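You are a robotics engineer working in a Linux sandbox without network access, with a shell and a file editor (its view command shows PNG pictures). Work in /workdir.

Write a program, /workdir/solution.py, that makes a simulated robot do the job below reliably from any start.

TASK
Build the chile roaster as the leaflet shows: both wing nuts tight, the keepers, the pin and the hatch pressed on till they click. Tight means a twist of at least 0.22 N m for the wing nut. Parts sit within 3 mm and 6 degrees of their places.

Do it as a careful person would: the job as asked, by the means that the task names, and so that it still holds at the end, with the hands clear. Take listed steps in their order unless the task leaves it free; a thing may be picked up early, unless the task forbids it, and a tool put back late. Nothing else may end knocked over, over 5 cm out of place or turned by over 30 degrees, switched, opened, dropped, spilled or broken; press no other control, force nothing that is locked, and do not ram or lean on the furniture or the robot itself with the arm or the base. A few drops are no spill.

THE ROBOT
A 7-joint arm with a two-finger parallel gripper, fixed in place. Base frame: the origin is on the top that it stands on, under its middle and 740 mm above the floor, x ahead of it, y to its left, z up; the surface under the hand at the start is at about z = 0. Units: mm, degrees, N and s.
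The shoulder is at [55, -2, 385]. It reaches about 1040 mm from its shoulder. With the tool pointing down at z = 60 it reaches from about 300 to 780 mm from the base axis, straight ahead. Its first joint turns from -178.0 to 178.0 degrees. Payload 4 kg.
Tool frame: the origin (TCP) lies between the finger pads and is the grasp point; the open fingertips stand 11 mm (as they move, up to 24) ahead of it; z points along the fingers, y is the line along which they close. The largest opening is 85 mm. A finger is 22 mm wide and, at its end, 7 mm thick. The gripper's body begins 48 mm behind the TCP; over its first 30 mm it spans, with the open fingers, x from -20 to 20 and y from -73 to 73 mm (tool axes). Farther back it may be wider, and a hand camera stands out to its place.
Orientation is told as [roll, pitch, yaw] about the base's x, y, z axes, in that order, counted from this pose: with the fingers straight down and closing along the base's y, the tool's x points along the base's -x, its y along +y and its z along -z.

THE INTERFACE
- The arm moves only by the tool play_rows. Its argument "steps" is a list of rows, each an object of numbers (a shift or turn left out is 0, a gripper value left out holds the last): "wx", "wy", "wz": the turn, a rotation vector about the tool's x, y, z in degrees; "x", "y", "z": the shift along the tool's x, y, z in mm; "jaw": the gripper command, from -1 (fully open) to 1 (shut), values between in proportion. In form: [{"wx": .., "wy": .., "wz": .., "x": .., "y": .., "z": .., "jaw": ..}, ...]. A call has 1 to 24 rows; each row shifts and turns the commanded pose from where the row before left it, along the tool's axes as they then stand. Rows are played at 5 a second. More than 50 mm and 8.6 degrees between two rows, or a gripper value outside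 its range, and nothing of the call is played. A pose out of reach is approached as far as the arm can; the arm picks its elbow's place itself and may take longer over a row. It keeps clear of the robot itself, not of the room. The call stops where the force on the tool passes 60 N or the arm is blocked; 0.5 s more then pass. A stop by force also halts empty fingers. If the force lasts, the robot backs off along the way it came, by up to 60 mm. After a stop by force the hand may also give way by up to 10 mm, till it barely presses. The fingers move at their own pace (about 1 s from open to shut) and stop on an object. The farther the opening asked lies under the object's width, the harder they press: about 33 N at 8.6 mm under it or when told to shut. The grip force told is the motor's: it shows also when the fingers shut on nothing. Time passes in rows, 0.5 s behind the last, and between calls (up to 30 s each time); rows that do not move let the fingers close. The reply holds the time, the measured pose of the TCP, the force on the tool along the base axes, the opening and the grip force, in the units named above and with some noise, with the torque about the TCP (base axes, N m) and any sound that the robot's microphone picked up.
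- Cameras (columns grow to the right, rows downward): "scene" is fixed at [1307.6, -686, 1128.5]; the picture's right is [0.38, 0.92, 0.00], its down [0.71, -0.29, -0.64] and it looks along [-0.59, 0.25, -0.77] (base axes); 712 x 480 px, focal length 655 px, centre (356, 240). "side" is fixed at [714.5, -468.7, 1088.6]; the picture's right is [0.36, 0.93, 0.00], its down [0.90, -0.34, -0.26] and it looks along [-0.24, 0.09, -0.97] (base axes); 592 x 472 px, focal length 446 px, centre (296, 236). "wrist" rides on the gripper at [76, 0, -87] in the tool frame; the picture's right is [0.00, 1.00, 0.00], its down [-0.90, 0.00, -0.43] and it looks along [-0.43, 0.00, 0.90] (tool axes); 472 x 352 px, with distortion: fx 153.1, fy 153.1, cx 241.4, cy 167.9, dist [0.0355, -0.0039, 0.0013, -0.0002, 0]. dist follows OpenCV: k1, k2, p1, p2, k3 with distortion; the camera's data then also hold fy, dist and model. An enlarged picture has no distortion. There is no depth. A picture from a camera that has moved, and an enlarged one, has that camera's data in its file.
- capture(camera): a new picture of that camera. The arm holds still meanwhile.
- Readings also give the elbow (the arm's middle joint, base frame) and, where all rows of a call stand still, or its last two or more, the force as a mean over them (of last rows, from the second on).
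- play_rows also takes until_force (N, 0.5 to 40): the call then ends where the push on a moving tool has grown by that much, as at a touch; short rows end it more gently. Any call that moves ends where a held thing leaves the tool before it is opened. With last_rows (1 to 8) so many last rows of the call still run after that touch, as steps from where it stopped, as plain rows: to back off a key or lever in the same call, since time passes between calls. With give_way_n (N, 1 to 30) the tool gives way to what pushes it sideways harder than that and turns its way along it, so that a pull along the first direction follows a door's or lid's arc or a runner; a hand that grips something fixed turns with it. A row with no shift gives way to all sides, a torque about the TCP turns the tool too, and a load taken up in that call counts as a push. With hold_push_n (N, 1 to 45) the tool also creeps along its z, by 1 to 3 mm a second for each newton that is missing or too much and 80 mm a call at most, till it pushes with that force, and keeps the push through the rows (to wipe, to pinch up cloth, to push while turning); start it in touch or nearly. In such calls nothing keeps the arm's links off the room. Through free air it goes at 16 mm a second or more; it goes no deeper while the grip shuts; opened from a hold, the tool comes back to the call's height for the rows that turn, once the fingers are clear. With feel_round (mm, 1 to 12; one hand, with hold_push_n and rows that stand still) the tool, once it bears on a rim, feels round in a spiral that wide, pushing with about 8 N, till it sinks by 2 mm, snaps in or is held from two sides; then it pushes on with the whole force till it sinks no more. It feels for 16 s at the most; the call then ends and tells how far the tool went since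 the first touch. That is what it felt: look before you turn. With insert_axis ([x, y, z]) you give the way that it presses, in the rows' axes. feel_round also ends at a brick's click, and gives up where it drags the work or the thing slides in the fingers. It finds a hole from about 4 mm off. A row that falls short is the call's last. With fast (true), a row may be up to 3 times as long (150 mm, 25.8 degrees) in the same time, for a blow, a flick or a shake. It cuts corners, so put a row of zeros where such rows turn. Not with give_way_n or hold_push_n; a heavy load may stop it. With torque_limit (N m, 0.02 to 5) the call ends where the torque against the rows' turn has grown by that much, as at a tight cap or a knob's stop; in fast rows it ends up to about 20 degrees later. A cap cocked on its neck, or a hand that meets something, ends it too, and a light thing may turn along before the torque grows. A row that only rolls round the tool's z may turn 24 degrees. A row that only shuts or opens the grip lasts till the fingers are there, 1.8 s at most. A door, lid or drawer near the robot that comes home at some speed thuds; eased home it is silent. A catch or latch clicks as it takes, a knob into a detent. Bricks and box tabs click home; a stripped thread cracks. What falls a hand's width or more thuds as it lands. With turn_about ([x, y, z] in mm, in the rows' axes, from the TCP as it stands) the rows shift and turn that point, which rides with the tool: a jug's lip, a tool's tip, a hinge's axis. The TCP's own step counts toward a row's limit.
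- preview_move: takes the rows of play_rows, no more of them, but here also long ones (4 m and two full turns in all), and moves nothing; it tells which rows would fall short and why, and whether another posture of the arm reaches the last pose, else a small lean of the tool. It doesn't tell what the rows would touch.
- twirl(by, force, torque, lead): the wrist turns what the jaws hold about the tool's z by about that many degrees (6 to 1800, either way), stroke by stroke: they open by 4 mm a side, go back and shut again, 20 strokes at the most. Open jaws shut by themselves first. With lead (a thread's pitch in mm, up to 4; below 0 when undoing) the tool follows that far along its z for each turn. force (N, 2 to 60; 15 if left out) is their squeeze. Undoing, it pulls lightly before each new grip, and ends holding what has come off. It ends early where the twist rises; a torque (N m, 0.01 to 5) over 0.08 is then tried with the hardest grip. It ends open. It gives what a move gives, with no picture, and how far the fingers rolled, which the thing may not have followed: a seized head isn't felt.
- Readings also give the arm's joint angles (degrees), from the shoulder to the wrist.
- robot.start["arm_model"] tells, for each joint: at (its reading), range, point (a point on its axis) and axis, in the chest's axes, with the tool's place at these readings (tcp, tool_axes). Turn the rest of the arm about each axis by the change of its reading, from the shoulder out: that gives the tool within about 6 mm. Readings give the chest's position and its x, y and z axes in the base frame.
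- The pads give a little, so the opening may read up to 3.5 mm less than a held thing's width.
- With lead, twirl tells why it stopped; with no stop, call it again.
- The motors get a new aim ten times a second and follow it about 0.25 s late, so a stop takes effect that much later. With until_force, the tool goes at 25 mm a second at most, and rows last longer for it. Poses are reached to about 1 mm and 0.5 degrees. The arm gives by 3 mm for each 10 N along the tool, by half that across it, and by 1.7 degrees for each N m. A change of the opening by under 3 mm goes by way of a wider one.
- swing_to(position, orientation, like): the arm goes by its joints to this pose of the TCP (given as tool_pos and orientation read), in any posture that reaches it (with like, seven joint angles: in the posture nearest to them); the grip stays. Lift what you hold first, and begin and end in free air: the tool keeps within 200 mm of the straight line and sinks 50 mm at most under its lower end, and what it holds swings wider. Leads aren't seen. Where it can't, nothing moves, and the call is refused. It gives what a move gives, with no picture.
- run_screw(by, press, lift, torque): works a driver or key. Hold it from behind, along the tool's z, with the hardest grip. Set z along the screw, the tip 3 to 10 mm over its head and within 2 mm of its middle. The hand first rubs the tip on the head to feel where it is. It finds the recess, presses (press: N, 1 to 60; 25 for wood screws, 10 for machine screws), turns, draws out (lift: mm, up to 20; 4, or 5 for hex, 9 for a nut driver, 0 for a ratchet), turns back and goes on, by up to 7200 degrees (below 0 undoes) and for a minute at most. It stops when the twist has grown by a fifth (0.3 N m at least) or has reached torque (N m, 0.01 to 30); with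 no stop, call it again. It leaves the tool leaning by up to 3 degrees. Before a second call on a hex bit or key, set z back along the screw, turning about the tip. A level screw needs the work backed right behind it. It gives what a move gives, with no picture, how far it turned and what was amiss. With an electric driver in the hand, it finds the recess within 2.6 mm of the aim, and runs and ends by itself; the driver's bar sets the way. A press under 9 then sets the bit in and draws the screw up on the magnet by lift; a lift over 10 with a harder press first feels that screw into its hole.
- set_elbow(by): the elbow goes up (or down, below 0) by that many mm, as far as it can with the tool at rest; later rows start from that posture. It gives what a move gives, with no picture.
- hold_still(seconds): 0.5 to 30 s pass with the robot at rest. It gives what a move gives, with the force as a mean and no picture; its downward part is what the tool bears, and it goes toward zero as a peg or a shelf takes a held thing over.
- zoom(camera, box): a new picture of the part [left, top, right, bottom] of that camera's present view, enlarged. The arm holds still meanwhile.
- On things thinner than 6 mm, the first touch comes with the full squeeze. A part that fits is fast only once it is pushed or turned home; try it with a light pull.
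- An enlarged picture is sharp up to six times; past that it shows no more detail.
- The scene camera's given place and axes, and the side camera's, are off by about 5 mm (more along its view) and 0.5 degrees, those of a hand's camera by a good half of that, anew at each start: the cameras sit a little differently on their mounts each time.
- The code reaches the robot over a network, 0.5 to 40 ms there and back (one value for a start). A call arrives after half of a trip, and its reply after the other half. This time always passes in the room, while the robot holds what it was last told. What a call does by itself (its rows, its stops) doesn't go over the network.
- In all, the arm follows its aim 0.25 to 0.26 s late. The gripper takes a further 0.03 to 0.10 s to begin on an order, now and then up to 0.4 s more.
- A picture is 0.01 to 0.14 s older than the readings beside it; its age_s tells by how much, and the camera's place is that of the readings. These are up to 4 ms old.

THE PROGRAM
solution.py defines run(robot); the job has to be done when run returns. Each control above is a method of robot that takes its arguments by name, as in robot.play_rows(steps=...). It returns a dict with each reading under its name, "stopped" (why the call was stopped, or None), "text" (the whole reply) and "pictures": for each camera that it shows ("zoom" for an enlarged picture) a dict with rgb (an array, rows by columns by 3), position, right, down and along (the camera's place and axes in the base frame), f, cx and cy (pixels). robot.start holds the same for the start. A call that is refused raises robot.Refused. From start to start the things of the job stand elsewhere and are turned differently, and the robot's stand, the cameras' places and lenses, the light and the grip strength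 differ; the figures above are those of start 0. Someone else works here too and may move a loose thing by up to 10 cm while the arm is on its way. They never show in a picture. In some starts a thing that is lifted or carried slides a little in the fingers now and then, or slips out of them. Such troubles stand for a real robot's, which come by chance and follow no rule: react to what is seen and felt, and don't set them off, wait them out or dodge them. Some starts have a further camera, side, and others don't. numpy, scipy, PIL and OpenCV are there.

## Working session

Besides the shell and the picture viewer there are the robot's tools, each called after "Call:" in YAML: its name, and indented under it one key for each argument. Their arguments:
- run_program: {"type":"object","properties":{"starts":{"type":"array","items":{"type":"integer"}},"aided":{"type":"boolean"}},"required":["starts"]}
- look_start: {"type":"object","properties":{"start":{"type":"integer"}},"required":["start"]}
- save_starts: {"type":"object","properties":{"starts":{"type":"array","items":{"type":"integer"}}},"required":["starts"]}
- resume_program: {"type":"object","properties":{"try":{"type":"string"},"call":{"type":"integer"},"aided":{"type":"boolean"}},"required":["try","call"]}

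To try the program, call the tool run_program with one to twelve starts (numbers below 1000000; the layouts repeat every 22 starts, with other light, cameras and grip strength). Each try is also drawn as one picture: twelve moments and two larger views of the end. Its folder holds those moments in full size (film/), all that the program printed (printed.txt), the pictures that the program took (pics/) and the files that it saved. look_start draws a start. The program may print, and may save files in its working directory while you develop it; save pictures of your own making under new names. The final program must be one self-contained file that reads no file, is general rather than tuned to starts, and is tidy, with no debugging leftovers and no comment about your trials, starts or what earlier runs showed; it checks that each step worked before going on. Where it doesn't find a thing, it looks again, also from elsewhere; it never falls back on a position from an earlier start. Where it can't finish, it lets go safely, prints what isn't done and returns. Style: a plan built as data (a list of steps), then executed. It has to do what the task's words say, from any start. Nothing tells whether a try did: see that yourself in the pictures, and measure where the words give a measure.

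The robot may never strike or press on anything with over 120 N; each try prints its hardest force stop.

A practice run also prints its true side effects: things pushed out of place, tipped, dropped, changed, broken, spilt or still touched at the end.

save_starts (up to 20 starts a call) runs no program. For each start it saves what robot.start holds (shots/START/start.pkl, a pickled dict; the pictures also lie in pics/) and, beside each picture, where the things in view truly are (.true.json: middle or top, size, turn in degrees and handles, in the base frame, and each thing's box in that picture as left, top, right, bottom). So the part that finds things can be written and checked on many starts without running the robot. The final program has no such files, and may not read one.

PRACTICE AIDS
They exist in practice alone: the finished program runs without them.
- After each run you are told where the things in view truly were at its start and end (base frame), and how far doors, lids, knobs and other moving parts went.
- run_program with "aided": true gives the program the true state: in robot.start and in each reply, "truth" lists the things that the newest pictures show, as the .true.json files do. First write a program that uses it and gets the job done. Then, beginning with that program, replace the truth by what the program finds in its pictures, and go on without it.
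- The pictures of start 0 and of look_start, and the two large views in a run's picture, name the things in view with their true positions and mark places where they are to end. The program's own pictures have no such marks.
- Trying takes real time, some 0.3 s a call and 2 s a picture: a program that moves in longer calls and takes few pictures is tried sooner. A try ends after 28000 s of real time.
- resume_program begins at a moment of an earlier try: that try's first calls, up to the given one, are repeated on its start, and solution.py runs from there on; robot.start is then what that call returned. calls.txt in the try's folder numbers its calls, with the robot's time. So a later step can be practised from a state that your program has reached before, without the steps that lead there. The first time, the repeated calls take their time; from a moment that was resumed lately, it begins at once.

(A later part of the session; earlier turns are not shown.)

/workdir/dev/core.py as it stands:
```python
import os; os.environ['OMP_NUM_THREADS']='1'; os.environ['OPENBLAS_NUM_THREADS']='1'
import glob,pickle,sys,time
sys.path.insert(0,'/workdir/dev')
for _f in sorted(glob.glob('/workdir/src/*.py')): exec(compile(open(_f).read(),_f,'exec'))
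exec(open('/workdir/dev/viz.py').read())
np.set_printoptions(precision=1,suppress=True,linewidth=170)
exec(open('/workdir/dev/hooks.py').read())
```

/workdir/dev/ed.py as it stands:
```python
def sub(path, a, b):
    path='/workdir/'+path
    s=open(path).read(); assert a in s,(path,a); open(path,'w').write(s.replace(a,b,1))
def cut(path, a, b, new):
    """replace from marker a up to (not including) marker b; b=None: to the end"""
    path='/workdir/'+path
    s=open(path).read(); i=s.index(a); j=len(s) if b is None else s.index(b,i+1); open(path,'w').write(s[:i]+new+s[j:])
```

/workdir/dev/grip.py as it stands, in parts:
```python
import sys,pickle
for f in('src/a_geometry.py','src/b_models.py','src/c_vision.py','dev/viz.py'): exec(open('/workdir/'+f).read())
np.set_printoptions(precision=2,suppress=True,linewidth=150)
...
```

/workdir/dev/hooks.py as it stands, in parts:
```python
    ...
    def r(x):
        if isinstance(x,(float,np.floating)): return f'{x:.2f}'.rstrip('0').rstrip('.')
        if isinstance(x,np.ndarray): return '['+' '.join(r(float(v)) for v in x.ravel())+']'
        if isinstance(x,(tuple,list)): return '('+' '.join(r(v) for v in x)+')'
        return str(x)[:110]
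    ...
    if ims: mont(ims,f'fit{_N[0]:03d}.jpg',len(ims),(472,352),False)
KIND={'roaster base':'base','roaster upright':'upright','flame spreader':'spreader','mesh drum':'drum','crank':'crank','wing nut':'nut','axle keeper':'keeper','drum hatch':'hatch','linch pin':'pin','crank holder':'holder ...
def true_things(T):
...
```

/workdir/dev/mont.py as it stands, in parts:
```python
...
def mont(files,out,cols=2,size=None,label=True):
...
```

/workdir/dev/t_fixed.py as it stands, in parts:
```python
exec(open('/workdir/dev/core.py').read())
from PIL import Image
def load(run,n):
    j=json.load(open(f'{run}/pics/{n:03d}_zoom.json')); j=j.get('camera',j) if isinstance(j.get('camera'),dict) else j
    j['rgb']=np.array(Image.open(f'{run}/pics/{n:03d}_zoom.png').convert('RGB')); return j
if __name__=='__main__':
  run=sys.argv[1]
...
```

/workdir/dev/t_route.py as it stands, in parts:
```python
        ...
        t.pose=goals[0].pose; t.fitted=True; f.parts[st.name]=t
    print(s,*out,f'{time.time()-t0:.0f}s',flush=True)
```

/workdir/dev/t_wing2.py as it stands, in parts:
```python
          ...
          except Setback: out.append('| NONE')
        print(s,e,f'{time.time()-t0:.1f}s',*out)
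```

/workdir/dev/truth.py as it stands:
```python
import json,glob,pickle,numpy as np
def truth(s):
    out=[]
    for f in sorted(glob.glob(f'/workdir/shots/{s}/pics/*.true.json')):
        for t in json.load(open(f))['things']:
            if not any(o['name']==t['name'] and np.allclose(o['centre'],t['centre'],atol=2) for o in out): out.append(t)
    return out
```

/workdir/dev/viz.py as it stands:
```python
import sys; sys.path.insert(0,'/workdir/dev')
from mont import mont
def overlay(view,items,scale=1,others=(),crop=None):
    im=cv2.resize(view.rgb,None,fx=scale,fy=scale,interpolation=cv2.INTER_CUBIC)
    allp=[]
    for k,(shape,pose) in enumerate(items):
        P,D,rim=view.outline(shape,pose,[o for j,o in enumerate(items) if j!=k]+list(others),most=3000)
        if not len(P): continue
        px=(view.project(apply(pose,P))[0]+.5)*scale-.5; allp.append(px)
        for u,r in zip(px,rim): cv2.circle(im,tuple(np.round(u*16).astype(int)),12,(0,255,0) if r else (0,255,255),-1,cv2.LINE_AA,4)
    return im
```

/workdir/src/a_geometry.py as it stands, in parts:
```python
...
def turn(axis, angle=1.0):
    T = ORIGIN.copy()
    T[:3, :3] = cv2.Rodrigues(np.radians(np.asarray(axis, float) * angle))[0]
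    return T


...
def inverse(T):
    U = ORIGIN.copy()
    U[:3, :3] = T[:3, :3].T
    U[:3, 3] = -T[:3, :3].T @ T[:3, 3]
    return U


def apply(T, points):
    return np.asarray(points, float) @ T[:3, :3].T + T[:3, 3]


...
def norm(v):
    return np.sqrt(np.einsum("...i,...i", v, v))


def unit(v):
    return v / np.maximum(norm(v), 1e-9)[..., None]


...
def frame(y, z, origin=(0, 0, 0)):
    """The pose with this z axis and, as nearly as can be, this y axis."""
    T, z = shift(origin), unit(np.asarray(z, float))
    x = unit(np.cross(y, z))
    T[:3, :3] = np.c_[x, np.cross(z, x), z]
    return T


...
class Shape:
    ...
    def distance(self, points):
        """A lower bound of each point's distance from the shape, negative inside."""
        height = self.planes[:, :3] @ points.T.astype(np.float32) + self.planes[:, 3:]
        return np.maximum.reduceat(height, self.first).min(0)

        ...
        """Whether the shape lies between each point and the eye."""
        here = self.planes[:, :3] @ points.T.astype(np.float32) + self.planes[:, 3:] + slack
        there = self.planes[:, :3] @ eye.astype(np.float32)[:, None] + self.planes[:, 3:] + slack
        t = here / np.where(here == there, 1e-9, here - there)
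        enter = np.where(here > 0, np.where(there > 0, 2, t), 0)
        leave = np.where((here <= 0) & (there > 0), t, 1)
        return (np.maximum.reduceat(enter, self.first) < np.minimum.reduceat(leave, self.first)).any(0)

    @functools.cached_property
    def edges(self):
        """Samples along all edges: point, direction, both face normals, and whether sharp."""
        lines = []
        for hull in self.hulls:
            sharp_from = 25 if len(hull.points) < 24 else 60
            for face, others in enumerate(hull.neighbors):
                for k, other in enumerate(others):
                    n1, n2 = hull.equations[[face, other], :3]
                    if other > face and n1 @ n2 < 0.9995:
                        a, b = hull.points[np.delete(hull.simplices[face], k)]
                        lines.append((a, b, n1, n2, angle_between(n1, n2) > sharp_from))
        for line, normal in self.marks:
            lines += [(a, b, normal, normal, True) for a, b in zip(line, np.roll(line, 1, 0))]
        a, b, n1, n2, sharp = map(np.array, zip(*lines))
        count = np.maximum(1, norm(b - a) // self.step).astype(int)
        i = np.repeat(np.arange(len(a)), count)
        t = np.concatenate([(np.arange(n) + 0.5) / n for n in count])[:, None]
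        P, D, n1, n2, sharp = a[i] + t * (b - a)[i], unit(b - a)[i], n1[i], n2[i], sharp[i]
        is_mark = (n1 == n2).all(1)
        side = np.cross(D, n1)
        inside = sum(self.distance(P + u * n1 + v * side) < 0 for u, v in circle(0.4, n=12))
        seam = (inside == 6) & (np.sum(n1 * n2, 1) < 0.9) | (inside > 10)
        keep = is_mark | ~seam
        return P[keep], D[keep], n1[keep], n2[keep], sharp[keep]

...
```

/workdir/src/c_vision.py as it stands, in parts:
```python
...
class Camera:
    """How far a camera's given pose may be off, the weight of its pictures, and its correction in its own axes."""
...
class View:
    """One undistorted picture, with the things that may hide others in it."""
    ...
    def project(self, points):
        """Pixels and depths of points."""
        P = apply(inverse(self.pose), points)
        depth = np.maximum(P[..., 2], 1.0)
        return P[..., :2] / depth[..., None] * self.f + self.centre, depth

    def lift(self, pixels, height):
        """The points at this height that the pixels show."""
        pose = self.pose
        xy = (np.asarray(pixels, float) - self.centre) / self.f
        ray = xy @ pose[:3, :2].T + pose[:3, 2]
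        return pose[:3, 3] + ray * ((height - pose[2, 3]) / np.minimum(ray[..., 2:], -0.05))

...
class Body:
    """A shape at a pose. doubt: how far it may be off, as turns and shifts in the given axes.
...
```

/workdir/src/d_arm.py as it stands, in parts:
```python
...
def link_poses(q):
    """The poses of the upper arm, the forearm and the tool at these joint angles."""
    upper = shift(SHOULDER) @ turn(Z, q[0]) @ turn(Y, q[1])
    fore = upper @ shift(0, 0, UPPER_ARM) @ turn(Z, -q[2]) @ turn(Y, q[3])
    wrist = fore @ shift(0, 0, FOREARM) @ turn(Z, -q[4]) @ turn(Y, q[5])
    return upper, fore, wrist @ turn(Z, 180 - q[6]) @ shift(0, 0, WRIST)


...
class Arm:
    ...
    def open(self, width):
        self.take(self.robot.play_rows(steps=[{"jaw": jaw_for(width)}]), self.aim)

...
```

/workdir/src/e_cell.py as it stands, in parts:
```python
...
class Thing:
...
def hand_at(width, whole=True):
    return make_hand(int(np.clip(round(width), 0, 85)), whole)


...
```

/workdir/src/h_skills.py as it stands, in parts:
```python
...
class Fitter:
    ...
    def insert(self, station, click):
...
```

```bash
cd /workdir; cat > src/f_search.py <<'E'


# ----------------------------------------------------------------------------
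# Finding a part anywhere: many guesses, judged by colours and edges, then fitted.
# ----------------------------------------------------------------------------

ON_TABLE = (0.3, 0.3, 8, 6, 6, 0.2)
ANYHOW = (8, 8, 8, 6, 6, 6)

# Brightness, redness and yellowness against the table, and how much they vary.
PAINTS = {
    "dark": ((0.33, -0.02, -0.05), (0.2, 0.14, 0.2)), "red": ((0.55, 0.85, 0.05), (0.4, 0.35, 0.25)),
    "gold": ((0.7, 0.18, 0.7), (0.5, 0.16, 0.33)), "wood": ((0.72, 0.23, 0.27), (0.4, 0.12, 0.15)),
    "steel": ((0.9, -0.02, -0.07), (0.55, 0.1, 0.15)), "mesh": ((0.7, -0.01, -0.03), (0.5, 0.1, 0.15)),
    "tan": ((0.8, 0.04, 0.0), (0.4, 0.09, 0.12)), "paper": ((0.8, 0.0, 0.0), (0.6, 0.2, 0.2)),
}


def tints(rgb):
    return np.dstack([rgb.mean(2), np.log(rgb[..., 0] / rgb[..., 1]), np.log(rgb[..., 1] / rgb[..., 2])])


def evenly(columns, most):
    i = np.linspace(0, len(columns[0]) - 1, min(most, len(columns[0]))).astype(int)
    return [column[i] for column in columns]


class Clues:
    """The colours and edges of one view, at about a millimetre to the pixel."""

    def __init__(self, view):
        self.view = view
        depth = view.project(view.lift(view.size / 2, 0))[1]
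        self.scale = min(1.0, depth / view.f / 1.2)
        self.per_mm = self.scale * view.f / depth
        self.rgb = cv2.resize(view.rgb, None, fx=self.scale, fy=self.scale, interpolation=cv2.INTER_AREA)
        rgb = self.rgb[::4, ::4].astype(np.float32) + 8
        light, red, yellow = tints(rgb).transpose(2, 0, 1)
        pale = (np.abs(red - 0.04) < 0.12) & (np.abs(yellow - 0.08) < 0.17) | (light == light.max())
        self.white = np.median(rgb[pale & (light >= np.median(light[pale]))], 0)
        self.paint = functools.cache(self.paint)

    def paint(self, material):
        """How well each pixel's colour suits this material, from 0 to 255."""
        mean, spread = np.float32(PAINTS[material])
        rgb = cv2.GaussianBlur(self.rgb, (0, 0), 0.7).astype(np.float32) + 8
        return (255 / (1 + (norm((tints(rgb / self.white) - mean) / spread) / 1.2) ** 6)).astype(np.uint8)

    def pixels(self, points):
        return (self.view.project(points)[0] + 0.5) * self.scale - 0.5

    def unexplained(self, scenery):
        """The pixels that are neither on the robot nor on a known thing and of its colour."""
        known = np.zeros(self.rgb.shape[:2], np.uint8)
        for i, (shape, pose) in enumerate([*scenery, *self.view.blockers]):
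            for material, corners in shape.pieces:
                points = apply(pose, corners)
                if self.view.project(points)[1].max() > 1:
                    hull = cv2.convexHull(np.clip(self.pixels(points), -2e4, 2e4).round().astype(np.int32))
                    patch = cv2.fillConvexPoly(np.zeros_like(known), hull, 1)
                    known |= patch if i >= len(scenery) or material == "paper" else patch & (self.paint(material) > 60)
        return 1 - cv2.dilate(known, np.ones((3, 3), np.uint8))

    def prepare(self, shape, scenery):
        """Works out the maps by which guesses at this shape are judged."""
        self.shape, self.free = shape, self.unexplained(scenery)
        image = cv2.GaussianBlur(np.sqrt(self.rgb.astype(np.float32) + 12), (0, 0), 0.7)
        gx, gy = (cv2.Sobel(image, -1, *order) / 8 for order in ((1, 0), (0, 1)))
        xx, yy, xy = (np.einsum("ijk,ijk->ij", a, b) for a, b in ((gx, gx), (gy, gy), (gx, gy)))
        blur = np.clip(shape.radius / 25, 1.0, 4.0) * self.per_mm
        xx, yy, xy = (cv2.GaussianBlur(part, (0, 0), blur) for part in (xx, yy, xy))
        total = xx + yy + 0.05 / blur
        self.grain = np.dstack([(yy - xx) / total, -2 * xy / total, self.free]).astype(np.float32)
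        self.busy = np.minimum(1, (xx + yy - np.hypot(xx - yy, 2 * xy)) / 0.1)

    def seeds(self, material, count, rng):
        """Random pixels of this colour near corners that no known thing explains."""
        weight = np.cumsum(self.free * self.busy * self.paint(material), dtype=float)
        rows, columns = np.unravel_index(np.searchsorted(weight, rng.random(count) * weight[-1]), self.free.shape)
        return (np.c_[columns, rows] + 0.5) / self.scale - 0.5

    def judge(self, poses):
        """For each pose: the agreement and the weight of its edges, then of its colours."""
        view, f = self.view, np.float32
        to_camera = (inverse(view.pose) @ poses).astype(f)
        eye = -np.einsum("hji,hj->hi", to_camera[:, :3, :3], to_camera[:, :3, 3])
        centre = (view.centre + 0.5) * self.scale - 0.5
        matrix = (f(np.c_[np.diag([view.f * self.scale] * 2 + [0])[:, :2], [*centre, 1]]) @ to_camera[:, :3]).transpose(1, 0, 2)

        def place(points):
            u, v, depth = matrix @ f(np.c_[points, np.ones(len(points))].T)
            return u / np.maximum(depth, 1), v / np.maximum(depth, 1)

        def facing(points, normals):
            return eye @ f(normals.T) > f(np.sum(points * normals, 1))

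        P, D, n1, n2, sharp = evenly(self.shape.edges, 170)
        front1, front2 = facing(P, n1), facing(P, n2)
        (u, v), (du, dv, dw) = place(P), matrix[..., :3] @ f(D.T)
        du, dv = du - u * dw, dv - v * dw
        grain = cv2.remap(self.grain, u, v, cv2.INTER_LINEAR)
        agree = (grain[..., 0] * (du * du - dv * dv) + grain[..., 1] * 2 * du * dv) / (du * du + dv * dv + 1e-6)
        weight = (front1 != front2) + f(0.5) * (sharp & front1 & front2)
        sums = [(agree * weight * grain[..., 2]).sum(1), (weight * (0.15 + 0.85 * grain[..., 2])).sum(1), 0, 0]
        P, N, materials = self.shape.skin
        for material in np.unique(materials):
            points, normals = evenly([P[materials == material], N[materials == material]], 24)
            where, front = place(points), facing(points, normals) * f(np.sqrt(np.mean(materials == material)))
            free = cv2.remap(self.free, *where, cv2.INTER_NEAREST)
            sums[2] += (front * free * cv2.remap(self.paint(material), *where, cv2.INTER_NEAREST)).sum(1) / 255
            sums[3] += (front * (f(0.15) + f(0.85) * free)).sum(1)
        return np.array(sums)


def likeness(clues, poses):
    """How much the views look as if the shape stood at each pose."""
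    sums = np.hstack([sum(clue.judge(part) for clue in clues) for part in np.array_split(poses, len(poses) // 1000 + 1)])
    return np.maximum(0, sums[0] / (sums[1] + 1e-6)) * sums[2] / (sums[3] + 1e-6)


def moves(turns, shifts):
    T = np.tile(ORIGIN, (len(turns), 1, 1))
    T[:, :3, :3], T[:, :3, 3] = Rotation.from_rotvec(turns, degrees=True).as_matrix(), shifts
    return T


def guesses(kind, clues, rng, count=12000):
    """Resting poses that put a point of the part on a pixel of its colour."""
    rests = np.array(FIRM_RESTS[kind] + OTHER_RESTS[kind])
    P, _, materials = SHAPES[kind].skin
    key = min(set(materials), key=list(PAINTS).index)
    poses = []
    for clue in clues:
        n = count * min(3, len(rests)) // len(clues)
        T = moves(rng.uniform(-180, 180, (n, 1)) * Z, 0) @ rests[rng.integers(len(rests), size=n)]
        points = np.einsum("nij,nj->ni", T[:, :3, :3], rng.choice(P[materials == key], n)) + T[:, :3, 3]
        T[:, :3, 3] += clue.view.lift(clue.seeds(key, n, rng), points[:, 2:]) - points
        poses.append(T)
    return np.concatenate(poses)


def climb(shape, clues, poses, rng):
    """Improves the most promising of the poses; returns the best few, and whether each has left its rest."""
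    scores = likeness(clues, poses)
    order = np.argsort(-scores)[:1500]
    cells = np.c_[poses[order, :2, 3] / (0.4 * shape.radius), poses[order, :3, :3].reshape(-1, 9) / 0.6].round()
    poses = poses[order[np.sort(np.unique(cells, axis=0, return_index=True)[1])[:60]]]
    poses, loose = np.concatenate([poses, poses]), np.repeat([False, True], len(poses))
    for size, keep in ((1, 80), (0.7, 50), (0.5, 30), (0.4, 24), (0.3, 16), (0.2, 16), (0.12, 16)):
        children = 2400 // len(poses)
        free = np.repeat(loose, children)[:, None]
        noise = size * rng.normal(size=(len(free), 6)) * np.where(free, 0.7, (0, 0, 1, 1, 1, 0))
        noise[::children] = 0
        parents = np.repeat(poses, children, 0)
        middles = parents[:, :3, :3] @ shape.middle + parents[:, :3, 3]
        parents[:, :3, 3] -= middles
        trials = moves(noise[:, :3] * np.clip(600 / shape.radius, 3, 14), middles + noise[:, 3:] * (3 + shape.radius / 20)) @ parents
        sunk = np.minimum(0, (trials[:, 2, :3] @ shape.corners.T).min(1) + trials[:, 2, 3])
        trials[:, 2, 3] -= sunk * free[:, 0]
        scores = likeness(clues, trials).reshape(len(poses), children) * np.where(loose, 0.88, 1)[:, None]
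        best = np.argsort(-scores.max(1))[:keep]
        poses, loose = trials[best * children + scores[best].argmax(1)], loose[best]
    return poses, loose


def locate(kind, clues, scenery, allowed, poses=None):
    """The best fit of a part of this kind among the allowed places, and how sure that is."""
    shape, rng, views = SHAPES[kind], np.random.default_rng(0), [clue.view for clue in clues]
    for clue in clues:
        clue.prepare(shape, scenery)
    poses = guesses(kind, clues, rng) if poses is None else poses
    poses = poses[allowed(poses[:, :3, :3] @ shape.middle + poses[:, :3, 3])]
    tried, found = [], [(0.0, None)]
    for pose, loose in zip(*climb(shape, clues, poses, rng)) if len(poses) else ():
        cloud = apply(pose, shape.cloud)
        if len(tried) < 5 and not any(loose == was and shape.distance(apply(inverse(other), cloud)).max() < 4 for other, was in tried):
            tried.append((pose, loose))
            body = Body(shape, pose, ANYHOW if loose else ON_TABLE)
            fit([body], views, scenery, reach=3 + shape.radius / 25)
            look = likeness(clues, body.pose[None])[0]
            DBG.append((kind, loose, body.support, body.samples, look, body.pose))
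            found.append((np.sqrt(body.support * look) * (0.93 if loose else 1), body.pose))
    return max(found, key=lambda option: option[0])
E
sed -i '/^ON_TABLE/d' src/g_eyes.py
echo "DBG=[]" >> dev/hooks.py
cat > dev/sv.py <<'E'
def degain(rgb,n):
    h,w=rgb.shape[0]//n,rgb.shape[1]//n; c=rgb.astype(np.float32)
    for i,j in itertools.product(range(n),repeat=2):
        v,u=j*h,i*w; r=[]
        if v: r.append((c[v-2,u:u+w]+1)/(c[v+1,u:u+w]+1))
        if u: r.append((c[v:v+h,u-2]+1)/(c[v:v+h,u+1]+1))
        if r: c[v:v+h,u:u+w]*=np.median(np.concatenate(r),0)
    return np.clip(c*rgb.mean()/c.mean(),0,255).astype(np.uint8)
def survey(run):
    d=pickle.load(open(run+'/survey.pkl','rb')); out=[]; cams={}
    for name,p,pose,q,w in d['views']:
        p=dict(p); p['rgb']=degain(cv2.imdecode(p['rgb'],1),2 if name=='wrist' else 3)
        if name=='wrist': p['rgb']=p['rgb'][22:-14,24:-24]; p['cx']-=24; p['cy']-=22
        cam=cams.setdefault(name,Camera((0.3,0.3,0.3,3,3,4)) if name=='wrist' else Camera((0.6,0.6,0.6,5,5,10),.35))
        v=View(p,cam,[(hand_at(w,name!='wrist'),pose)]+([] if name=='wrist' else list(zip(LINKS,link_poses(q))))); v.name=name; out.append(v)
    return out
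E
cat > dev/t_det.py <<'E'
exec(open('/workdir/dev/core.py').read()); exec(open('/workdir/dev/sv.py').read())
from truth import truth
def det(s,verbose=False,noside=False):
    vs=survey(f'runs/032_start{s}'); t0=time.time()
    if noside: vs=[v for v in vs if v.name!='side']
    T=true_things(truth(s%22)); things=[Thing('stand',np.eye(4))]
    sc=lambda:[(t.shape,t.pose) for t in things]
    clues=[Clues(v) for v in vs]; out=[]
    def report(kind,score,pose):
        t=Thing(kind,pose); things.append(t); c=[o for o in T if o.kind==kind]
        o=min(c,key=lambda o:norm(o.middle-t.middle)) if c else None
        e=t.shape.distance(apply(inverse(t.pose)@o.pose,t.shape.cloud)).max() if o else -1
        out.append(f"{kind[:4]} {score:.2f}/{e:.0f}")
        if verbose:
            for d in DBG: print('   ',d[0],d[1],*[round(float(x),2) for x in d[2:5]],apply(d[5],t.shape.middle),d[5][2,:3])
            print(kind,score,t.middle,o and o.middle,e,f'{time.time()-t0:.1f}s')
        DBG.clear()
    report('base',*locate('base',clues[:1],sc(),lambda p:(norm(p[:,:2])>300)&(norm(p[:,:2])<850)))
    base=things[-1]; rng=np.random.default_rng(1); n=8000
    P=base.pose@moves(rng.choice([0,180],(n,1))*Z,0)@moves(rng.uniform(-30,30,(n,1))*Z,rng.uniform((-200,120,0),(200,380,0),(n,3)))
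    report('leaflet',*locate('leaflet',clues[:1],sc(),lambda p:p[:,0]<1e9,P))
    cams=list({id(v.camera):v.camera for v in vs}.values())
    def bundle(reach):
        B=[Body(t.shape,t.pose,(0.02,0.02,3,8,8,0.05) if t.kind!='crank' else (1,1,1,3,3,3)) for t in things[1:]]
        fit(B,vs,sc()[:1],cams,reach)
        for b,t in zip(B,things[1:]): t.pose=b.pose
    bundle(20)
    back=inverse(base.pose)
    for kind in 'drum holder upright upright spreader hatch crank keeper keeper pin nut nut'.split():
        report(kind,*locate(kind,clues,sc(),lambda p:(np.abs(apply(back,p)[:,:2])<(620,400)).all(1)))
        if kind=='spreader': bundle(4)
    print(s,*out,f'{time.time()-t0:.0f}s',flush=True)
    mont([overlay(v,sc()[1:]) for v in vs],f'/tmp/det{s}.jpg',2,(1000,700),False)
if __name__=='__main__':
    for s in sys.argv[1:]:
        if s.isdigit(): det(int(s),'-v' in sys.argv,'-n' in sys.argv)
E
python dev/t_det.py 26 -v
```

```text
    base False 0.59 449.0 0.47 [480.8 292.4  14. ] [0. 0. 1.]
    base False 0.56 448.0 0.52 [480.9 292.4  14. ] [-0. -0.  1.]
    base False 0.58 449.0 0.47 [480.8 292.5  14. ] [0. 0. 1.]
    base True 0.88 449.0 0.54 [492.1 298.7  28.7] [0. 0. 1.]
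    base True 0.88 448.0 0.54 [486.3 295.6  22.6] [-0. -0.  1.]
base 0.64354783 [492.1 298.7  28.7] [494.  308.   24.2] 11.456528 1.7s
    leaflet False 0.8 404.0 0.59 [396.6 -45.6 138.2] [0. 0. 1.]
    leaflet False 0.77 405.0 0.61 [396.1 -44.4 138.3] [0. 0. 1.]
    leaflet True 0.83 414.0 0.62 [393.8 -47.3 136.5] [ 0. -0.  1.]
    leaflet True 0.87 409.0 0.64 [405.3 -36.3 146. ] [0. 0. 1.]
    leaflet False 0.49 369.0 0.41 [291.8 -42.9 138.5] [0. 0. 1.]
leaflet 0.69058657 [405.3 -36.3 146. ] [399.7 -31.3 131.2] 16.183392 3.0s
    drum True 0.81 1432.0 0.35 [298.7 143.5  52.8] [-0.   0.9 -0.5]
    drum False 0.57 1447.0 0.33 [298.5 138.7  45.7] [-0.   0.9 -0.5]
    drum False 0.54 1445.0 0.33 [296.4 137.7  45.7] [-0.   0.9 -0.5]
    drum False 0.48 1515.0 0.31 [296.3 141.8  45.6] [-0.  0.  1.]
    drum False 0.51 1586.0 0.3 [298.7 139.4  45.7] [0.  0.9 0.5]
drum 0.4920491 [298.7 143.5  52.8] [298.  148.   45.6] 9.129734 12.0s
    holder False 0.59 1592.0 0.32 [185.5 325.   46. ] [0. 0. 1.]
    holder True 0.83 1583.0 0.36 [186.3 325.9  51.4] [0. 0. 1.]
    holder False 0.14 1150.0 0.15 [826.5 518.2  46. ] [-0.  0.  1.]
    holder True 0.36 424.0 0.11 [1050.8  646.1   59.4] [-0.1 -0.2  1. ]
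holder 0.5063035 [186.3 325.9  51.4] None -1 15.4s
    upright True 0.87 1711.0 0.49 [232.5 426.4  60.7] [0. 0. 1.]
    upright False 0.75 1720.0 0.49 [232.3 426.6  56.1] [0. 0. 1.]
    upright False 0.75 1719.0 0.48 [232.3 426.6  56.1] [ 0. -0.  1.]
    upright False 0.71 1586.0 0.42 [635.  140.7  56.1] [0. 0. 1.]
upright 0.6111668 [232.5 426.4  60.7] [232. 431.  56.] 5.1423416 21.5s
    upright False 0.71 1586.0 0.42 [635.  140.7  56.1] [0. 0. 1.]
    upright True 0.9 1587.0 0.39 [635.8 142.6  62.4] [0. 0. 1.]
    upright True 0.9 1587.0 0.39 [635.8 142.6  62.4] [0. 0. 1.]
upright 0.5544985 [635.8 142.6  62.4] [635. 147.  56.] 6.8883867 27.1s
    spreader False 0.19 1204.0 0.46 [467.9 372.2  26.9] [ 0. -1.  0.]
    spreader True 0.3 1183.0 0.18 [437.3 366.2  45.9] [ 0.1 -1.  -0.1]
    spreader True 0.21 1176.0 0.41 [558.6 373.5  36.6] [ 0.3 -1.  -0.1]
    spreader False 0.2 1191.0 0.45 [542.6 378.1  26.9] [ 0. -1. -0.]
    spreader False 0.2 1299.0 0.46 [443.  374.1  26.9] [ 0. -1.  0.]
spreader 0.30157396 [443.  374.1  26.9] [880. 211.   8.] 427.84814 33.9s
    hatch True 0.25 1184.0 0.33 [565.3 244.6  20.1] [ 0.4 -0.9 -0.4]
    hatch False 0.73 635.0 0.41 [777.1 353.6  15.1] [-0. -0.  1.]
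    hatch False 0.73 635.0 0.37 [777.2 353.7  15.1] [0. 0. 1.]
    hatch True 0.92 637.0 0.43 [777.  353.3  17.9] [ 0. -0.  1.]
    hatch True 0.93 635.0 0.37 [777.  353.3  17.9] [-0.  0.  1.]
hatch 0.5860914 [777.  353.3  17.9] [777.  359.   15.1] 5.7357893 42.7s
    crank True 0.83 731.0 0.37 [164.5 367.5  20.6] [-0.1 -1.  -0.2]
    crank True 0.83 734.0 0.38 [164.5 367.5  20.9] [-0.  -1.  -0.1]
    crank False 0.46 588.0 0.33 [159.3 364.8  10.1] [ 0. -1.  0.]
    crank True 0.84 703.0 0.37 [164.5 367.4  20.2] [-0.1 -1.  -0.2]
crank 0.5216132 [164.5 367.5  20.9] [165. 373.  16.] 49.572067 48.3s
    keeper False 0.76 380.0 0.45 [760.9 213.9   8.5] [-0.  0.  1.]
    keeper True 0.99 380.0 0.51 [760.6 214.8  14. ] [-0. -0.  1.]
    keeper True 0.96 454.0 0.53 [ 91.2 317.7  15. ] [-0.1  0.   1. ]
    keeper False 0.76 461.0 0.44 [ 88.7 317.1   8.5] [-0. -0.  1.]
keeper 0.6653255 [ 91.2 317.7  15. ] [ 91.  323.    8.5] 7.136939 53.2s
    keeper False 0.77 380.0 0.45 [760.9 213.9   8.5] [-0.  0.  1.]
    keeper True 1.0 419.0 0.5 [760.5 214.7  13.8] [ 0. -0. -1.]
    keeper True 0.99 380.0 0.45 [760.7 214.8  14. ] [ 0. -0. -1.]
    keeper True 1.0 380.0 0.45 [760.5 214.8  13.8] [-0.  0. -1.]
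keeper 0.6584039 [760.5 214.7  13.8] [760.  220.    8.5] 5.6335793 57.5s
    pin True 0.78 116.0 0.06 [103.9 433.3  23.5] [ 0.3 -0.2  0.9]
    pin True 0.73 105.0 0.15 [103.6 433.8  27.4] [0.2 0.5 0.9]
    pin False 0.51 223.0 0.15 [101.1 433.4  18.6] [-0.  0.  1.]
    pin True 0.92 204.0 0.09 [108.8 432.6  23.7] [ 0. -0.  1.]
pin 0.30877754 [103.6 433.8  27.4] [109.  438.   18.6] 16.953016 62.0s
    nut False 0.36 480.0 0.15 [234.3 396.1  11. ] [ 0. -0. -1.]
    nut True 0.33 534.0 0.2 [613.5 184.2  16.8] [-0.2 -0.2 -0.9]
    nut True 0.35 531.0 0.23 [611.5 184.4  22.1] [-0.2 -0.1 -1. ]
    nut True 0.37 531.0 0.21 [606.5 178.6  16.1] [-0.4 -0.2 -0.9]
    nut True 0.35 491.0 0.17 [226.9 395.9  13.3] [ 0.  -0.1 -1. ]
nut 0.26253074 [611.5 184.4  22.1] [546. 109.  11.] 97.20782 67.8s
    nut True 0.39 463.0 0.13 [667.6 144.5  17.1] [-0.   0.2 -1. ]
    nut True 0.87 706.0 0.28 [546.  103.7  17.9] [-0.  0.  1.]
    nut False 0.31 518.0 0.26 [806.2 177.3  11. ] [0. 0. 1.]
    nut True 0.38 566.0 0.06 [243.7 400.   21.9] [-0.4  0.1 -0.9]
    nut True 0.39 593.0 0.14 [665.7 150.5  21. ] [-0.  -0.3  1. ]
nut 0.4579185 [546.  103.7  17.9] [546. 109.  11.] 7.2456446 73.5s
26 base 0.64/11 leaf 0.69/16 drum 0.49/9 hold 0.51/-1 upri 0.61/5 upri 0.55/7 spre 0.30/428 hatc 0.59/6 cran 0.52/50 keep 0.67/7 keep 0.66/6 pin 0.31/17 nut 0.26/97 nut 0.46/7 73s
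```

```bash
cd /workdir; python - <<'E'
import sys; sys.path.insert(0,'dev')
from ed import *
sub('src/f_search.py','def climb(shape, clues, poses, rng):','def climb(shape, clues, poses, rng, may_tip):')
sub('src/f_search.py',"np.repeat([False, True], len(poses))","np.repeat([False, may_tip], len(poses))")
sub('src/f_search.py',"climb(shape, clues, poses, rng))","climb(shape, clues, poses, rng, kind in GRIPS))")
sub('dev/t_det.py',"    bundle(20)\n","""    tb=[o for o in T if o.kind=='base'][0]
    if tb.pose[:3,0]@base.pose[:3,0]<0: tb.pose=tb.pose@turn(Z,180)
    base.pose=tb.pose; base.known=True
    bundle(20)
""")
sub('dev/t_det.py',"(0.02,0.02,3,8,8,0.05) if t.kind!='crank' else (1,1,1,3,3,3))","(.01,)*6 if t.kind=='base' else (0.02,0.02,3,8,8,0.05) if t.kind!='crank' else (1,1,1,3,3,3))")
E
python dev/t_det.py 26 -v | grep -v "^    [dhulb]"
```

```text
base 0.5365689 [480.8 292.5  14. ] [494.  308.   24.2] 22.08899 1.8s
leaflet 0.50725883 [372.2 -66.9 121.2] [399.7 -31.3 131.2] 46.792374 3.2s
drum 0.5209454 [297.8 148.5  45.7] [298.  148.   45.6] 1.9679303 12.2s
holder 0.53176254 [185.6 331.1  46. ] None -1 15.7s
upright 0.6710261 [232.  431.5  56. ] [232. 431.  56.] 0.6164665 21.4s
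upright 0.56200314 [635.2 147.4  56. ] [635. 147.  56.] 0.48263168 27.3s
    spreader True 0.46 1196.0 0.24 [468.6 385.6  36.9] [ 0.  -1.   0.1]
    spreader False 0.26 1332.0 0.34 [423.9 371.6  26.9] [-0. -1. -0.]
    spreader False 0.21 1096.0 0.4 [478.6 386.4  26.9] [-0. -1.  0.]
    spreader False 0.23 1093.0 0.39 [500.2 387.   26.9] [-0. -1.  0.]
    spreader True 0.37 1162.0 0.25 [550.2 388.5  32. ] [ 0.1 -1.   0.1]
spreader 0.3096934 [468.6 385.6  36.9] [880. 211.   8.] 411.7567 34.3s
hatch 0.6420016 [776.7 358.8  15. ] [777.  359.   15.1] 0.41680908 43.3s
    crank False 0.57 631.0 0.34 [158.7 370.9  10.2] [-0. -1.  0.]
    crank True 0.84 699.0 0.37 [164.2 372.9  14.8] [-0.1 -1.  -0.2]
    crank True 0.85 732.0 0.37 [164.3 373.   15.3] [-0.  -1.  -0.2]
    crank True 0.87 731.0 0.38 [164.2 373.3  16.5] [ 0.  -1.  -0.1]
    crank True 0.85 732.0 0.38 [164.3 373.   15.8] [-0.  -1.  -0.1]
crank 0.5322122 [164.2 373.3  16.5] [165. 373.  16.] 49.63485 48.8s
    keeper False 1.0 380.0 0.5 [760.1 220.1   8.5] [ 0. -0. -1.]
    keeper False 0.95 453.0 0.54 [ 90.7 323.2   8.5] [-0. -0.  1.]
keeper 0.71577716 [ 90.7 323.2   8.5] [ 91.  323.    8.5] 0.32715988 52.9s
    keeper False 1.0 380.0 0.5 [760.1 220.1   8.5] [ 0. -0. -1.]
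keeper 0.7040259 [760.1 220.1   8.5] [760.  220.    8.5] 0.41857576 57.3s
    pin True 0.75 101.0 0.09 [103.6 437.3  19.5] [ 0.3 -0.2  0.9]
    pin True 0.75 114.0 0.07 [103.9 438.8  18.8] [ 0.2 -0.2  0.9]
    pin True 0.45 270.0 0.17 [ 93.5 438.3  18.1] [-1.  -0.   0.1]
    pin False 0.9 213.0 0.11 [108.7 438.2  18.6] [ 0. -0.  1.]
    pin False 0.91 214.0 0.12 [108.7 438.2  18.6] [-0.  0.  1.]
pin 0.32820746 [108.7 438.2  18.6] [109.  438.   18.6] 0.42934322 61.5s
    nut False 0.88 706.0 0.28 [545.7 109.   11. ] [0. 0. 1.]
    nut True 0.35 592.0 0.24 [611.9 190.4  17.3] [ 0.2  0.1 -1. ]
    nut False 0.84 845.0 0.25 [353.9 439.9  11. ] [-0. -0.  1.]
    nut False 0.27 573.0 0.24 [365.1 378.7  11. ] [-0. -0.  1.]
    nut False 0.42 460.0 0.15 [765.1 228.8  11. ] [-0.  0.  1.]
nut 0.49346974 [545.7 109.   11. ] [546. 109.  11.] 0.39331782 66.8s
    nut False 0.37 508.0 0.15 [235.1 401.8  11. ] [ 0. -0. -1.]
    nut True 0.45 383.0 0.14 [671.9 141.3   8. ] [-0.1  0.2 -1. ]
    nut False 0.36 515.0 0.18 [671.7 142.8  11. ] [ 0.  0. -1.]
    nut False 0.31 585.0 0.09 [610.6 183.8  11. ] [ 0. -0. -1.]
    nut False 0.84 845.0 0.25 [353.9 439.9  11. ] [-0. -0.  1.]
nut 0.45775047 [353.9 439.9  11. ] [354. 440.  11.] 0.13799632 71.7s
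26 base 0.54/22 leaf 0.51/47 drum 0.52/2 hold 0.53/-1 upri 0.67/1 upri 0.56/0 spre 0.31/412 hatc 0.64/0 cran 0.53/50 keep 0.72/0 keep 0.70/0 pin 0.33/0 nut 0.49/0 nut 0.46/0 72s
```

```bash
cd /workdir; python - <<'E'
import sys; sys.path.insert(0,'dev')
from ed import *
cut('src/f_search.py','    def unexplained(self','    def seeds(self','''    def hide(self, shape, pose, wholly=False):
        """Takes a known thing out of the search: its outlines, and what has its colour within them."""
        for material, corners in shape.pieces:
            points = apply(pose, corners)
            if self.view.project(points)[1].max() > 1:
                hull = cv2.convexHull(np.clip(self.pixels(points), -2e4, 2e4).round().astype(np.int32))
                patch = cv2.fillConvexPoly(np.zeros_like(self.free), hull, 1)
                if not wholly and material != "paper":
                    patch &= cv2.erode(self.paint(material), None) > 40
                self.free &= ~cv2.polylines(patch, [hull], True, 1, int(4 * self.per_mm) + 1)

    def prepare(self, shape):
        """Works out the map of edge directions by which guesses at this shape are judged."""
        blur = np.clip(shape.radius / 25, 1.0, 4.0) * self.per_mm
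        size, mix, diagonal = cv2.split(cv2.GaussianBlur(self.slopes * self.free[..., None], (0, 0), blur))
        self.grain = cv2.merge([mix / (size + 0.05 / blur), diagonal / (size + 0.05 / blur), np.float32(self.free)])
        self.busy = np.clip((size - np.hypot(mix, diagonal)) / 0.1, 0, 1)
        self.shape = shape

''')
sub('src/f_search.py','''        self.paint = functools.cache(self.paint)
''','''        self.paint = functools.cache(self.paint)
        image = cv2.GaussianBlur(np.sqrt(self.rgb.astype(np.float32) + 12), (0, 0), 0.7)
        gx, gy = (cv2.Sobel(image, -1, *order) / 8 for order in ((1, 0), (0, 1)))
        self.slopes = cv2.merge([part.sum(2) for part in (gx * gx + gy * gy, gy * gy - gx * gx, -2 * gx * gy)])
        self.free = np.ones(self.rgb.shape[:2], np.uint8)
        for shape, pose in view.blockers:
            self.hide(shape, pose, wholly=True)
        for shape, pose in scenery:
            self.hide(shape, pose)
''')
sub('src/f_search.py','def __init__(self, view):','def __init__(self, view, scenery):')
sub('src/f_search.py','clue.prepare(shape, scenery)','clue.prepare(shape)')
sub('src/f_search.py','evenly(self.shape.edges, 170)','evenly(self.shape.bold_edges, 170)')
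sub('src/a_geometry.py','''    @functools.cached_property
    def edges(self):
        """Samples along all edges: point, direction, both face normals, and whether sharp."""
''','''    @functools.cached_property
    def edges(self):
        return self.sample_edges(self.marks)

    @functools.cached_property
    def bold_edges(self):
        return self.sample_edges([(line, normal) for line, normal in self.marks if np.ptp(line, axis=0).max() > self.radius / 5])

    def sample_edges(self, marks):
        """Samples along the edges and these marks: point, direction, both face normals, and whether sharp."""
''')
sub('src/a_geometry.py','for line, normal in self.marks:\n            lines','for line, normal in marks:\n            lines')
sub('dev/t_det.py','clues=[Clues(v) for v in vs]','clues=[Clues(v,sc()) for v in vs[:1]]')
sub('dev/t_det.py','things.append(t); c=','things.append(t); [c.hide(t.shape,pose) for c in clues]; c=')
sub('dev/t_det.py','    back=inverse','    clues=[Clues(v,sc()) for v in vs]; back=inverse')
E
python -m cProfile -s tottime dev/t_det.py 26 -v > /tmp/o.txt;  grep -v "^    [dhulbk]" /tmp/o.txt | head -65
```

```text
         2931927 function calls (2916783 primitive calls) in 7.692 seconds

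   Ordered by: internal time

   ncalls  tottime  percall  cumtime  percall filename:lineno(function)
    19131    0.806    0.000    2.417    0.000 numeric.py:1556(cross)
   120232    0.610    0.000    0.918    0.000 numeric.py:1420(normalize_axis_tuple)
     9676    0.473    0.000    0.635    0.000 _index_tricks_impl.py:344(__getitem__)
    60103    0.414    0.000    1.523    0.000 numeric.py:1482(moveaxis)
        5    0.398    0.080    0.716    0.143 <string>:1(degain)
        5    0.292    0.058    0.292    0.058 {imdecode}
     9604    0.251    0.000    4.805    0.001 f_grips.py:49(grips)
     9941    0.215    0.000    0.215    0.000 {Rodrigues}
    19209    0.187    0.000    0.558    0.000 a_geometry.py:57(unit)
    19227    0.176    0.000    0.392    0.000 a_geometry.py:53(norm)
       71    0.167    0.002    0.167    0.002 _methods.py:98(_clip)
    38338    0.160    0.000    0.160    0.000 {method 'astype' of 'numpy.ndarray' objects}
    19227    0.153    0.000    0.153    0.000 {built-in method numpy._core._multiarray_umath.c_einsum}
      728    0.152    0.000    0.152    0.000 {method 'reduce' of 'numpy.ufunc' objects}
     9544    0.148    0.000    3.877    0.000 a_geometry.py:69(frame)
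     9706    0.120    0.000    0.125    0.000 a_geometry.py:45(apply)
446688/445372    0.115    0.000    0.116    0.000 {built-in method builtins.len}
   258524    0.115    0.000    0.115    0.000 {built-in method builtins.isinstance}
     9941    0.111    0.000    0.349    0.000 a_geometry.py:28(turn)
   240464    0.098    0.000    0.149    0.000 numeric.py:1469(<genexpr>)
    89005    0.096    0.000    0.096    0.000 {method 'transpose' of 'numpy.ndarray' objects}
    19497    0.094    0.000    0.266    0.000 a_geometry.py:22(shift)
      379    0.087    0.000    0.087    0.000 {built-in method marshal.loads}
   177685    0.079    0.000    0.079    0.000 {built-in method numpy.lib.array_utils.normalize_axis_index}
    67/64    0.076    0.001    0.088    0.001 {built-in method _imp.create_dynamic}
       68    0.069    0.001    0.069    0.001 {built-in method builtins.compile}
    60112    0.069    0.000    0.069    0.000 {built-in method builtins.sorted}
        2    0.066    0.033    0.166    0.083 f_search.py:51(paint)
    20176    0.063    0.000    0.063    0.000 {built-in method numpy.asanyarray}
     9618    0.061    0.000    0.061    0.000 b_models.py:115(tip_reach)
        1    0.059    0.059    0.059    0.059 {resize}
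    65819    0.056    0.000    0.056    0.000 {built-in method numpy.array}
    29597    0.045    0.000    0.045    0.000 {method 'copy' of 'numpy.ndarray' objects}
    19497    0.044    0.000    0.137    0.000 fromnumeric.py:1904(ravel)
     2544    0.044    0.000    0.115    0.000 _function_base_impl.py:5473(insert)
        4    0.042    0.011    0.042    0.011 {GaussianBlur}
    86976    0.037    0.000    0.037    0.000 {method 'append' of 'list' objects}
   120261    0.035    0.000    0.035    0.000 {built-in method _operator.index}
    96135    0.035    0.000    0.035    0.000 einsumfunc.py:1049(_einsum_dispatcher)
    60116    0.033    0.000    0.033    0.000 {method 'insert' of 'list' objects}
       16    0.032    0.002    0.062    0.004 a_geometry.py:137(__init__)
    67548    0.029    0.000    0.029    0.000 {built-in method numpy.asarray}
    19227    0.029    0.000    0.182    0.000 einsumfunc.py:1057(einsum)
      242    0.028    0.000    0.028    0.000 {built-in method builtins.eval}
    416/1    0.028    0.000    7.700    7.700 {built-in method builtins.exec}
        1    0.025    0.025    0.361    0.361 f_search.py:31(__init__)
    21761    0.025    0.000    0.025    0.000 {built-in method numpy.empty}
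      746    0.023    0.000    0.023    0.000 {built-in method _io.open_code}
       36    0.022    0.001    0.038    0.001 f_grips.py:11(resting)
    67/30    0.021    0.000    0.608    0.020 {built-in method _imp.exec_dynamic}
  697/111    0.021    0.000    0.051    0.000 _parser.py:511(_parse)
    19497    0.021    0.000    0.021    0.000 {method 'ravel' of 'numpy.ndarray' objects}
     2201    0.020    0.000    0.020    0.000 {built-in method posix.stat}
    60103    0.018    0.000    0.018    0.000 numeric.py:1478(_moveaxis_dispatcher)
        1    0.018    0.018    0.048    0.048 f_search.py:71(prepare)
  638/600    0.018    0.000    0.117    0.000 {built-in method builtins.__build_class__}
     1854    0.017    0.000    0.034    0.000 _docscrape.py:67(read_to_condition)
        3    0.015    0.005    0.072    0.024 f_search.py:19(tints)
      746    0.014    0.000    0.014    0.000 {method 'read' of '_io.BufferedReader' objects}
 1286/111    0.014    0.000    0.034    0.000 _compiler.py:37(_compile)Traceback (most recent call last):
  File "<frozen runpy>", line 203, in _run_module_as_main
  File "<frozen runpy>", line 88, in _run_code
    main()
    ~~~~^^
    runctx(code, globs, None, options.outfile, options.sort)
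    ~~~~~~^^^^^^^^^^^^^^^^^^^^^^^^^^^^^^^^^^^^^^^^^^^^^^^^^^
    return _pyprofile._Utils(Profile).runctx(statement, globals, locals,
           ~~~~~~~~~~~~~~~~~~~~~~~~~~~~~~~~~^^^^^^^^^^^^^^^^^^^^^^^^^^^^
                                             filename, sort)
                                             ^^^^^^^^^^^^^^^
    prof.runctx(statement, globals, locals)
    ~~~~~~~~~~~^^^^^^^^^^^^^^^^^^^^^^^^^^^^
    exec(cmd, globals, locals)
    ~~~~^^^^^^^^^^^^^^^^^^^^^^
  File "dev/t_det.py", line 39, in <module>
    if s.isdigit(): det(int(s),'-v' in sys.argv,'-n' in sys.argv)
                    ~~~^^^^^^^^^^^^^^^^^^^^^^^^^^^^^^^^^^^^^^^^^^
  File "dev/t_det.py", line 18, in det
    report('base',*locate('base',clues[:1],sc(),lambda p:(norm(p[:,:2])>300)&(norm(p[:,:2])<850)))
                   ~~~~~~^^^^^^^^^^^^^^^^^^^^^^^^^^^^^^^^^^^^^^^^^^^^^^^^^^^^^^^^^^^^^^^^^^^^^^^^
  File "/workdir/src/f_search.py", line 173, in locate
    clue.prepare(shape)
    ~~~~~~~~~~~~^^^^^^^
  File "/workdir/src/f_search.py", line 75, in prepare
    self.grain = cv2.merge([mix / (size + 0.05 / blur), diagonal / (size + 0.05 / blur), np.float32(self.free)])
                 ~~~~~~~~~^^^^^^^^^^^^^^^^^^^^^^^^^^^^^^^^^^^^^^^^^^^^^^^^^^^^^^^^^^^^^^^^^^^^^^^^^^^^^^^^^^^^^^
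cv2.error: OpenCV(4.12.0) /io/opencv/modules/core/src/merge.dispatch.cpp:130: error: (-215:Assertion failed) mv[i].size == mv[0].size && mv[i].depth() == depth in function 'merge'
```

```bash
cd /workdir; sed -i 's/np\.cross(/cross(/g' src/*.py; python - <<'E'
import sys; sys.path.insert(0,'dev')
from ed import *
sub('src/a_geometry.py','def unit(v):','''def cross(a, b):
    (ax, ay, az), (bx, by, bz) = np.transpose(a), np.transpose(b)
    return np.array([ay * bz - az * by, az * bx - ax * bz, ax * by - ay * bx]).T


def unit(v):''')
sub('src/a_geometry.py','T[:3, :3] = np.c_[x, cross(z, x), z]','T[:3, :3] = np.array([x, cross(z, x), z]).T')
sub('src/f_search.py','blur = np.clip(shape.radius / 25, 1.0, 4.0) * self.per_mm','blur = float(np.clip(shape.radius / 25, 1.0, 4.0) * self.per_mm)')
E
python -m cProfile -s tottime dev/t_det.py 26 -v > /tmp/o.txt;  grep -v "^    [dhulbk]" /tmp/o.txt | head -62
```

```text
base 0.54515004 [480.6 292.4  14. ] [494.  308.   24.2] 22.218792 1.8s
leaflet 0.517521 [372.4 -66.6 121.2] [399.7 -31.3 131.2] 46.3108 3.1s
drum 0.51218075 [297.8 148.1  45.7] [298.  148.   45.6] 2.1869154 13.6s
holder 0.53435236 [185.6 331.1  46. ] None -1 16.3s
upright 0.6889573 [232.  431.4  56. ] [232. 431.  56.] 0.57816124 21.8s
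upright 0.5746869 [635.2 147.4  56. ] [635. 147.  56.] 0.45786285 27.0s
    spreader False 0.69 858.0 0.41 [880.2 210.7   8. ] [-0.  0.  1.]
    spreader False 0.34 1126.0 0.44 [883.4 208.8   8. ] [-0.  0. -1.]
    spreader True 0.47 1104.0 0.47 [881.  210.2  17.5] [-0.   0.3 -1. ]
    spreader True 0.71 858.0 0.41 [880.2 210.3   7.5] [-0. -0.  1.]
    spreader True 0.48 1107.0 0.49 [880.1 211.1  20. ] [-0.1  0.3 -1. ]
spreader 0.5326281 [880.2 210.7   8. ] [880. 211.   8.] 1.8953533 33.1s
hatch 0.6463804 [776.6 358.9  15. ] [777.  359.   15.1] 0.50229454 40.8s
    crank True 0.84 730.0 0.38 [164.3 373.   14.9] [-0.1 -1.  -0.2]
    crank False 0.57 633.0 0.34 [158.8 370.9  10.2] [-0. -1.  0.]
    crank True 0.85 734.0 0.38 [164.3 373.2  15.9] [-0.  -1.  -0.2]
    crank True 0.87 735.0 0.37 [164.2 373.4  16.9] [ 0.  -1.  -0.1]
    crank True 0.84 735.0 0.38 [164.3 373.1  15.5] [-0.  -1.  -0.1]
crank 0.5315725 [164.3 373.2  15.9] [165. 373.  16.] 49.31806 46.3s
keeper 0.72391224 [ 90.7 323.2   8.5] [ 91.  323.    8.5] 0.34970665 50.3s
keeper 0.71885973 [760.  220.2   8.5] [760.  220.    8.5] 0.4781356 53.5s
    pin True 0.81 99.0 0.12 [103.1 437.1  19.6] [ 0.4 -0.2  0.9]
    pin True 0.76 99.0 0.09 [103.6 437.3  19.2] [ 0.3 -0.2  0.9]
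    pin True 0.58 285.0 0.18 [107. 438.  32.] [ 0.1 -0.  -1. ]
    pin True 0.66 106.0 0.1 [105.5 438.3  23.9] [ 0.1 -0.3  0.9]
    pin True 0.48 278.0 0.16 [ 93.8 438.7  19. ] [-1.  -0.1  0.1]
pin 0.29822987 [107. 438.  32.] [109.  438.   18.6] 13.204151 57.6s
    nut True 0.4 514.0 0.3 [397.2  48.3  14. ] [ 0.8 -0.6 -0.2]
    nut False 0.32 622.0 0.22 [366.4 374.6  11. ] [ 0. -0. -1.]
    nut False 0.87 706.0 0.28 [545.8 109.2  11. ] [0. 0. 1.]
    nut False 0.84 846.0 0.25 [353.9 440.   11. ] [-0. -0.  1.]
    nut True 0.86 701.0 0.28 [545.8 109.3  11.1] [0. 0. 1.]
nut 0.49342644 [545.8 109.2  11. ] [546. 109.  11.] 0.5313946 62.2s
    nut False 0.31 620.0 0.21 [370.6 374.7  11. ] [ 0. -0. -1.]
    nut False 0.31 601.0 0.23 [372.9 374.8  11. ] [ 0. -0. -1.]
    nut False 0.32 582.0 0.23 [380.5 375.2  11. ] [ 0. -0. -1.]
    nut False 0.84 846.0 0.25 [353.9 440.   11. ] [-0. -0.  1.]
    nut True 0.32 544.0 0.18 [375.2 374.5  10.1] [-0.1 -0.1 -1. ]
nut 0.45858526 [353.9 440.   11. ] [354. 440.  11.] 0.16853487 67.0s
26 base 0.55/22 leaf 0.52/46 drum 0.51/2 hold 0.53/-1 upri 0.69/1 upri 0.57/0 spre 0.53/2 hatc 0.65/1 cran 0.53/49 keep 0.72/0 keep 0.72/0 pin 0.30/13 nut 0.49/1 nut 0.46/0 67s
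         3949961 function calls (3934357 primitive calls) in 71.948 seconds

   Ordered by: internal time

   ncalls  tottime  percall  cumtime  percall filename:lineno(function)
    17850   16.840    0.001   16.840    0.001 {remap}
     3319   14.779    0.004   43.468    0.013 f_search.py:85(judge)
     8112    4.818    0.001    5.484    0.001 f_search.py:93(place)
    88031    3.657    0.000    3.657    0.000 {method 'reduce' of 'numpy.ufunc' objects}
    11431    1.810    0.000    2.195    0.000 f_search.py:97(facing)
       75    1.785    0.024    4.519    0.060 f_search.py:51(paint)
      989    1.653    0.002    4.078    0.004 c_vision.py:78(steps)
     1132    1.593    0.001    1.593    0.001 {GaussianBlur}
    30743    1.451    0.000    1.934    0.000 _index_tricks_impl.py:344(__getitem__)
     3170    1.244    0.000    2.128    0.001 a_geometry.py:158(hides)
       62    1.155    0.019    2.246    0.036 f_search.py:71(prepare)
    50366    1.131    0.000    1.131    0.000 {built-in method numpy._core._multiarray_umath.c_einsum}
    41196    0.993    0.000    1.443    0.000 a_geometry.py:57(cross)
     6888    0.959    0.000    0.959    0.000 {method 'reduceat' of 'numpy.ufunc' objects}
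    60811    0.954    0.000    0.998    0.000 a_geometry.py:45(apply)
     6171    0.937    0.000    2.496    0.000 c_vision.py:131(residuals)
       57    0.909    0.016   13.922    0.244 c_vision.py:147(fit)
```

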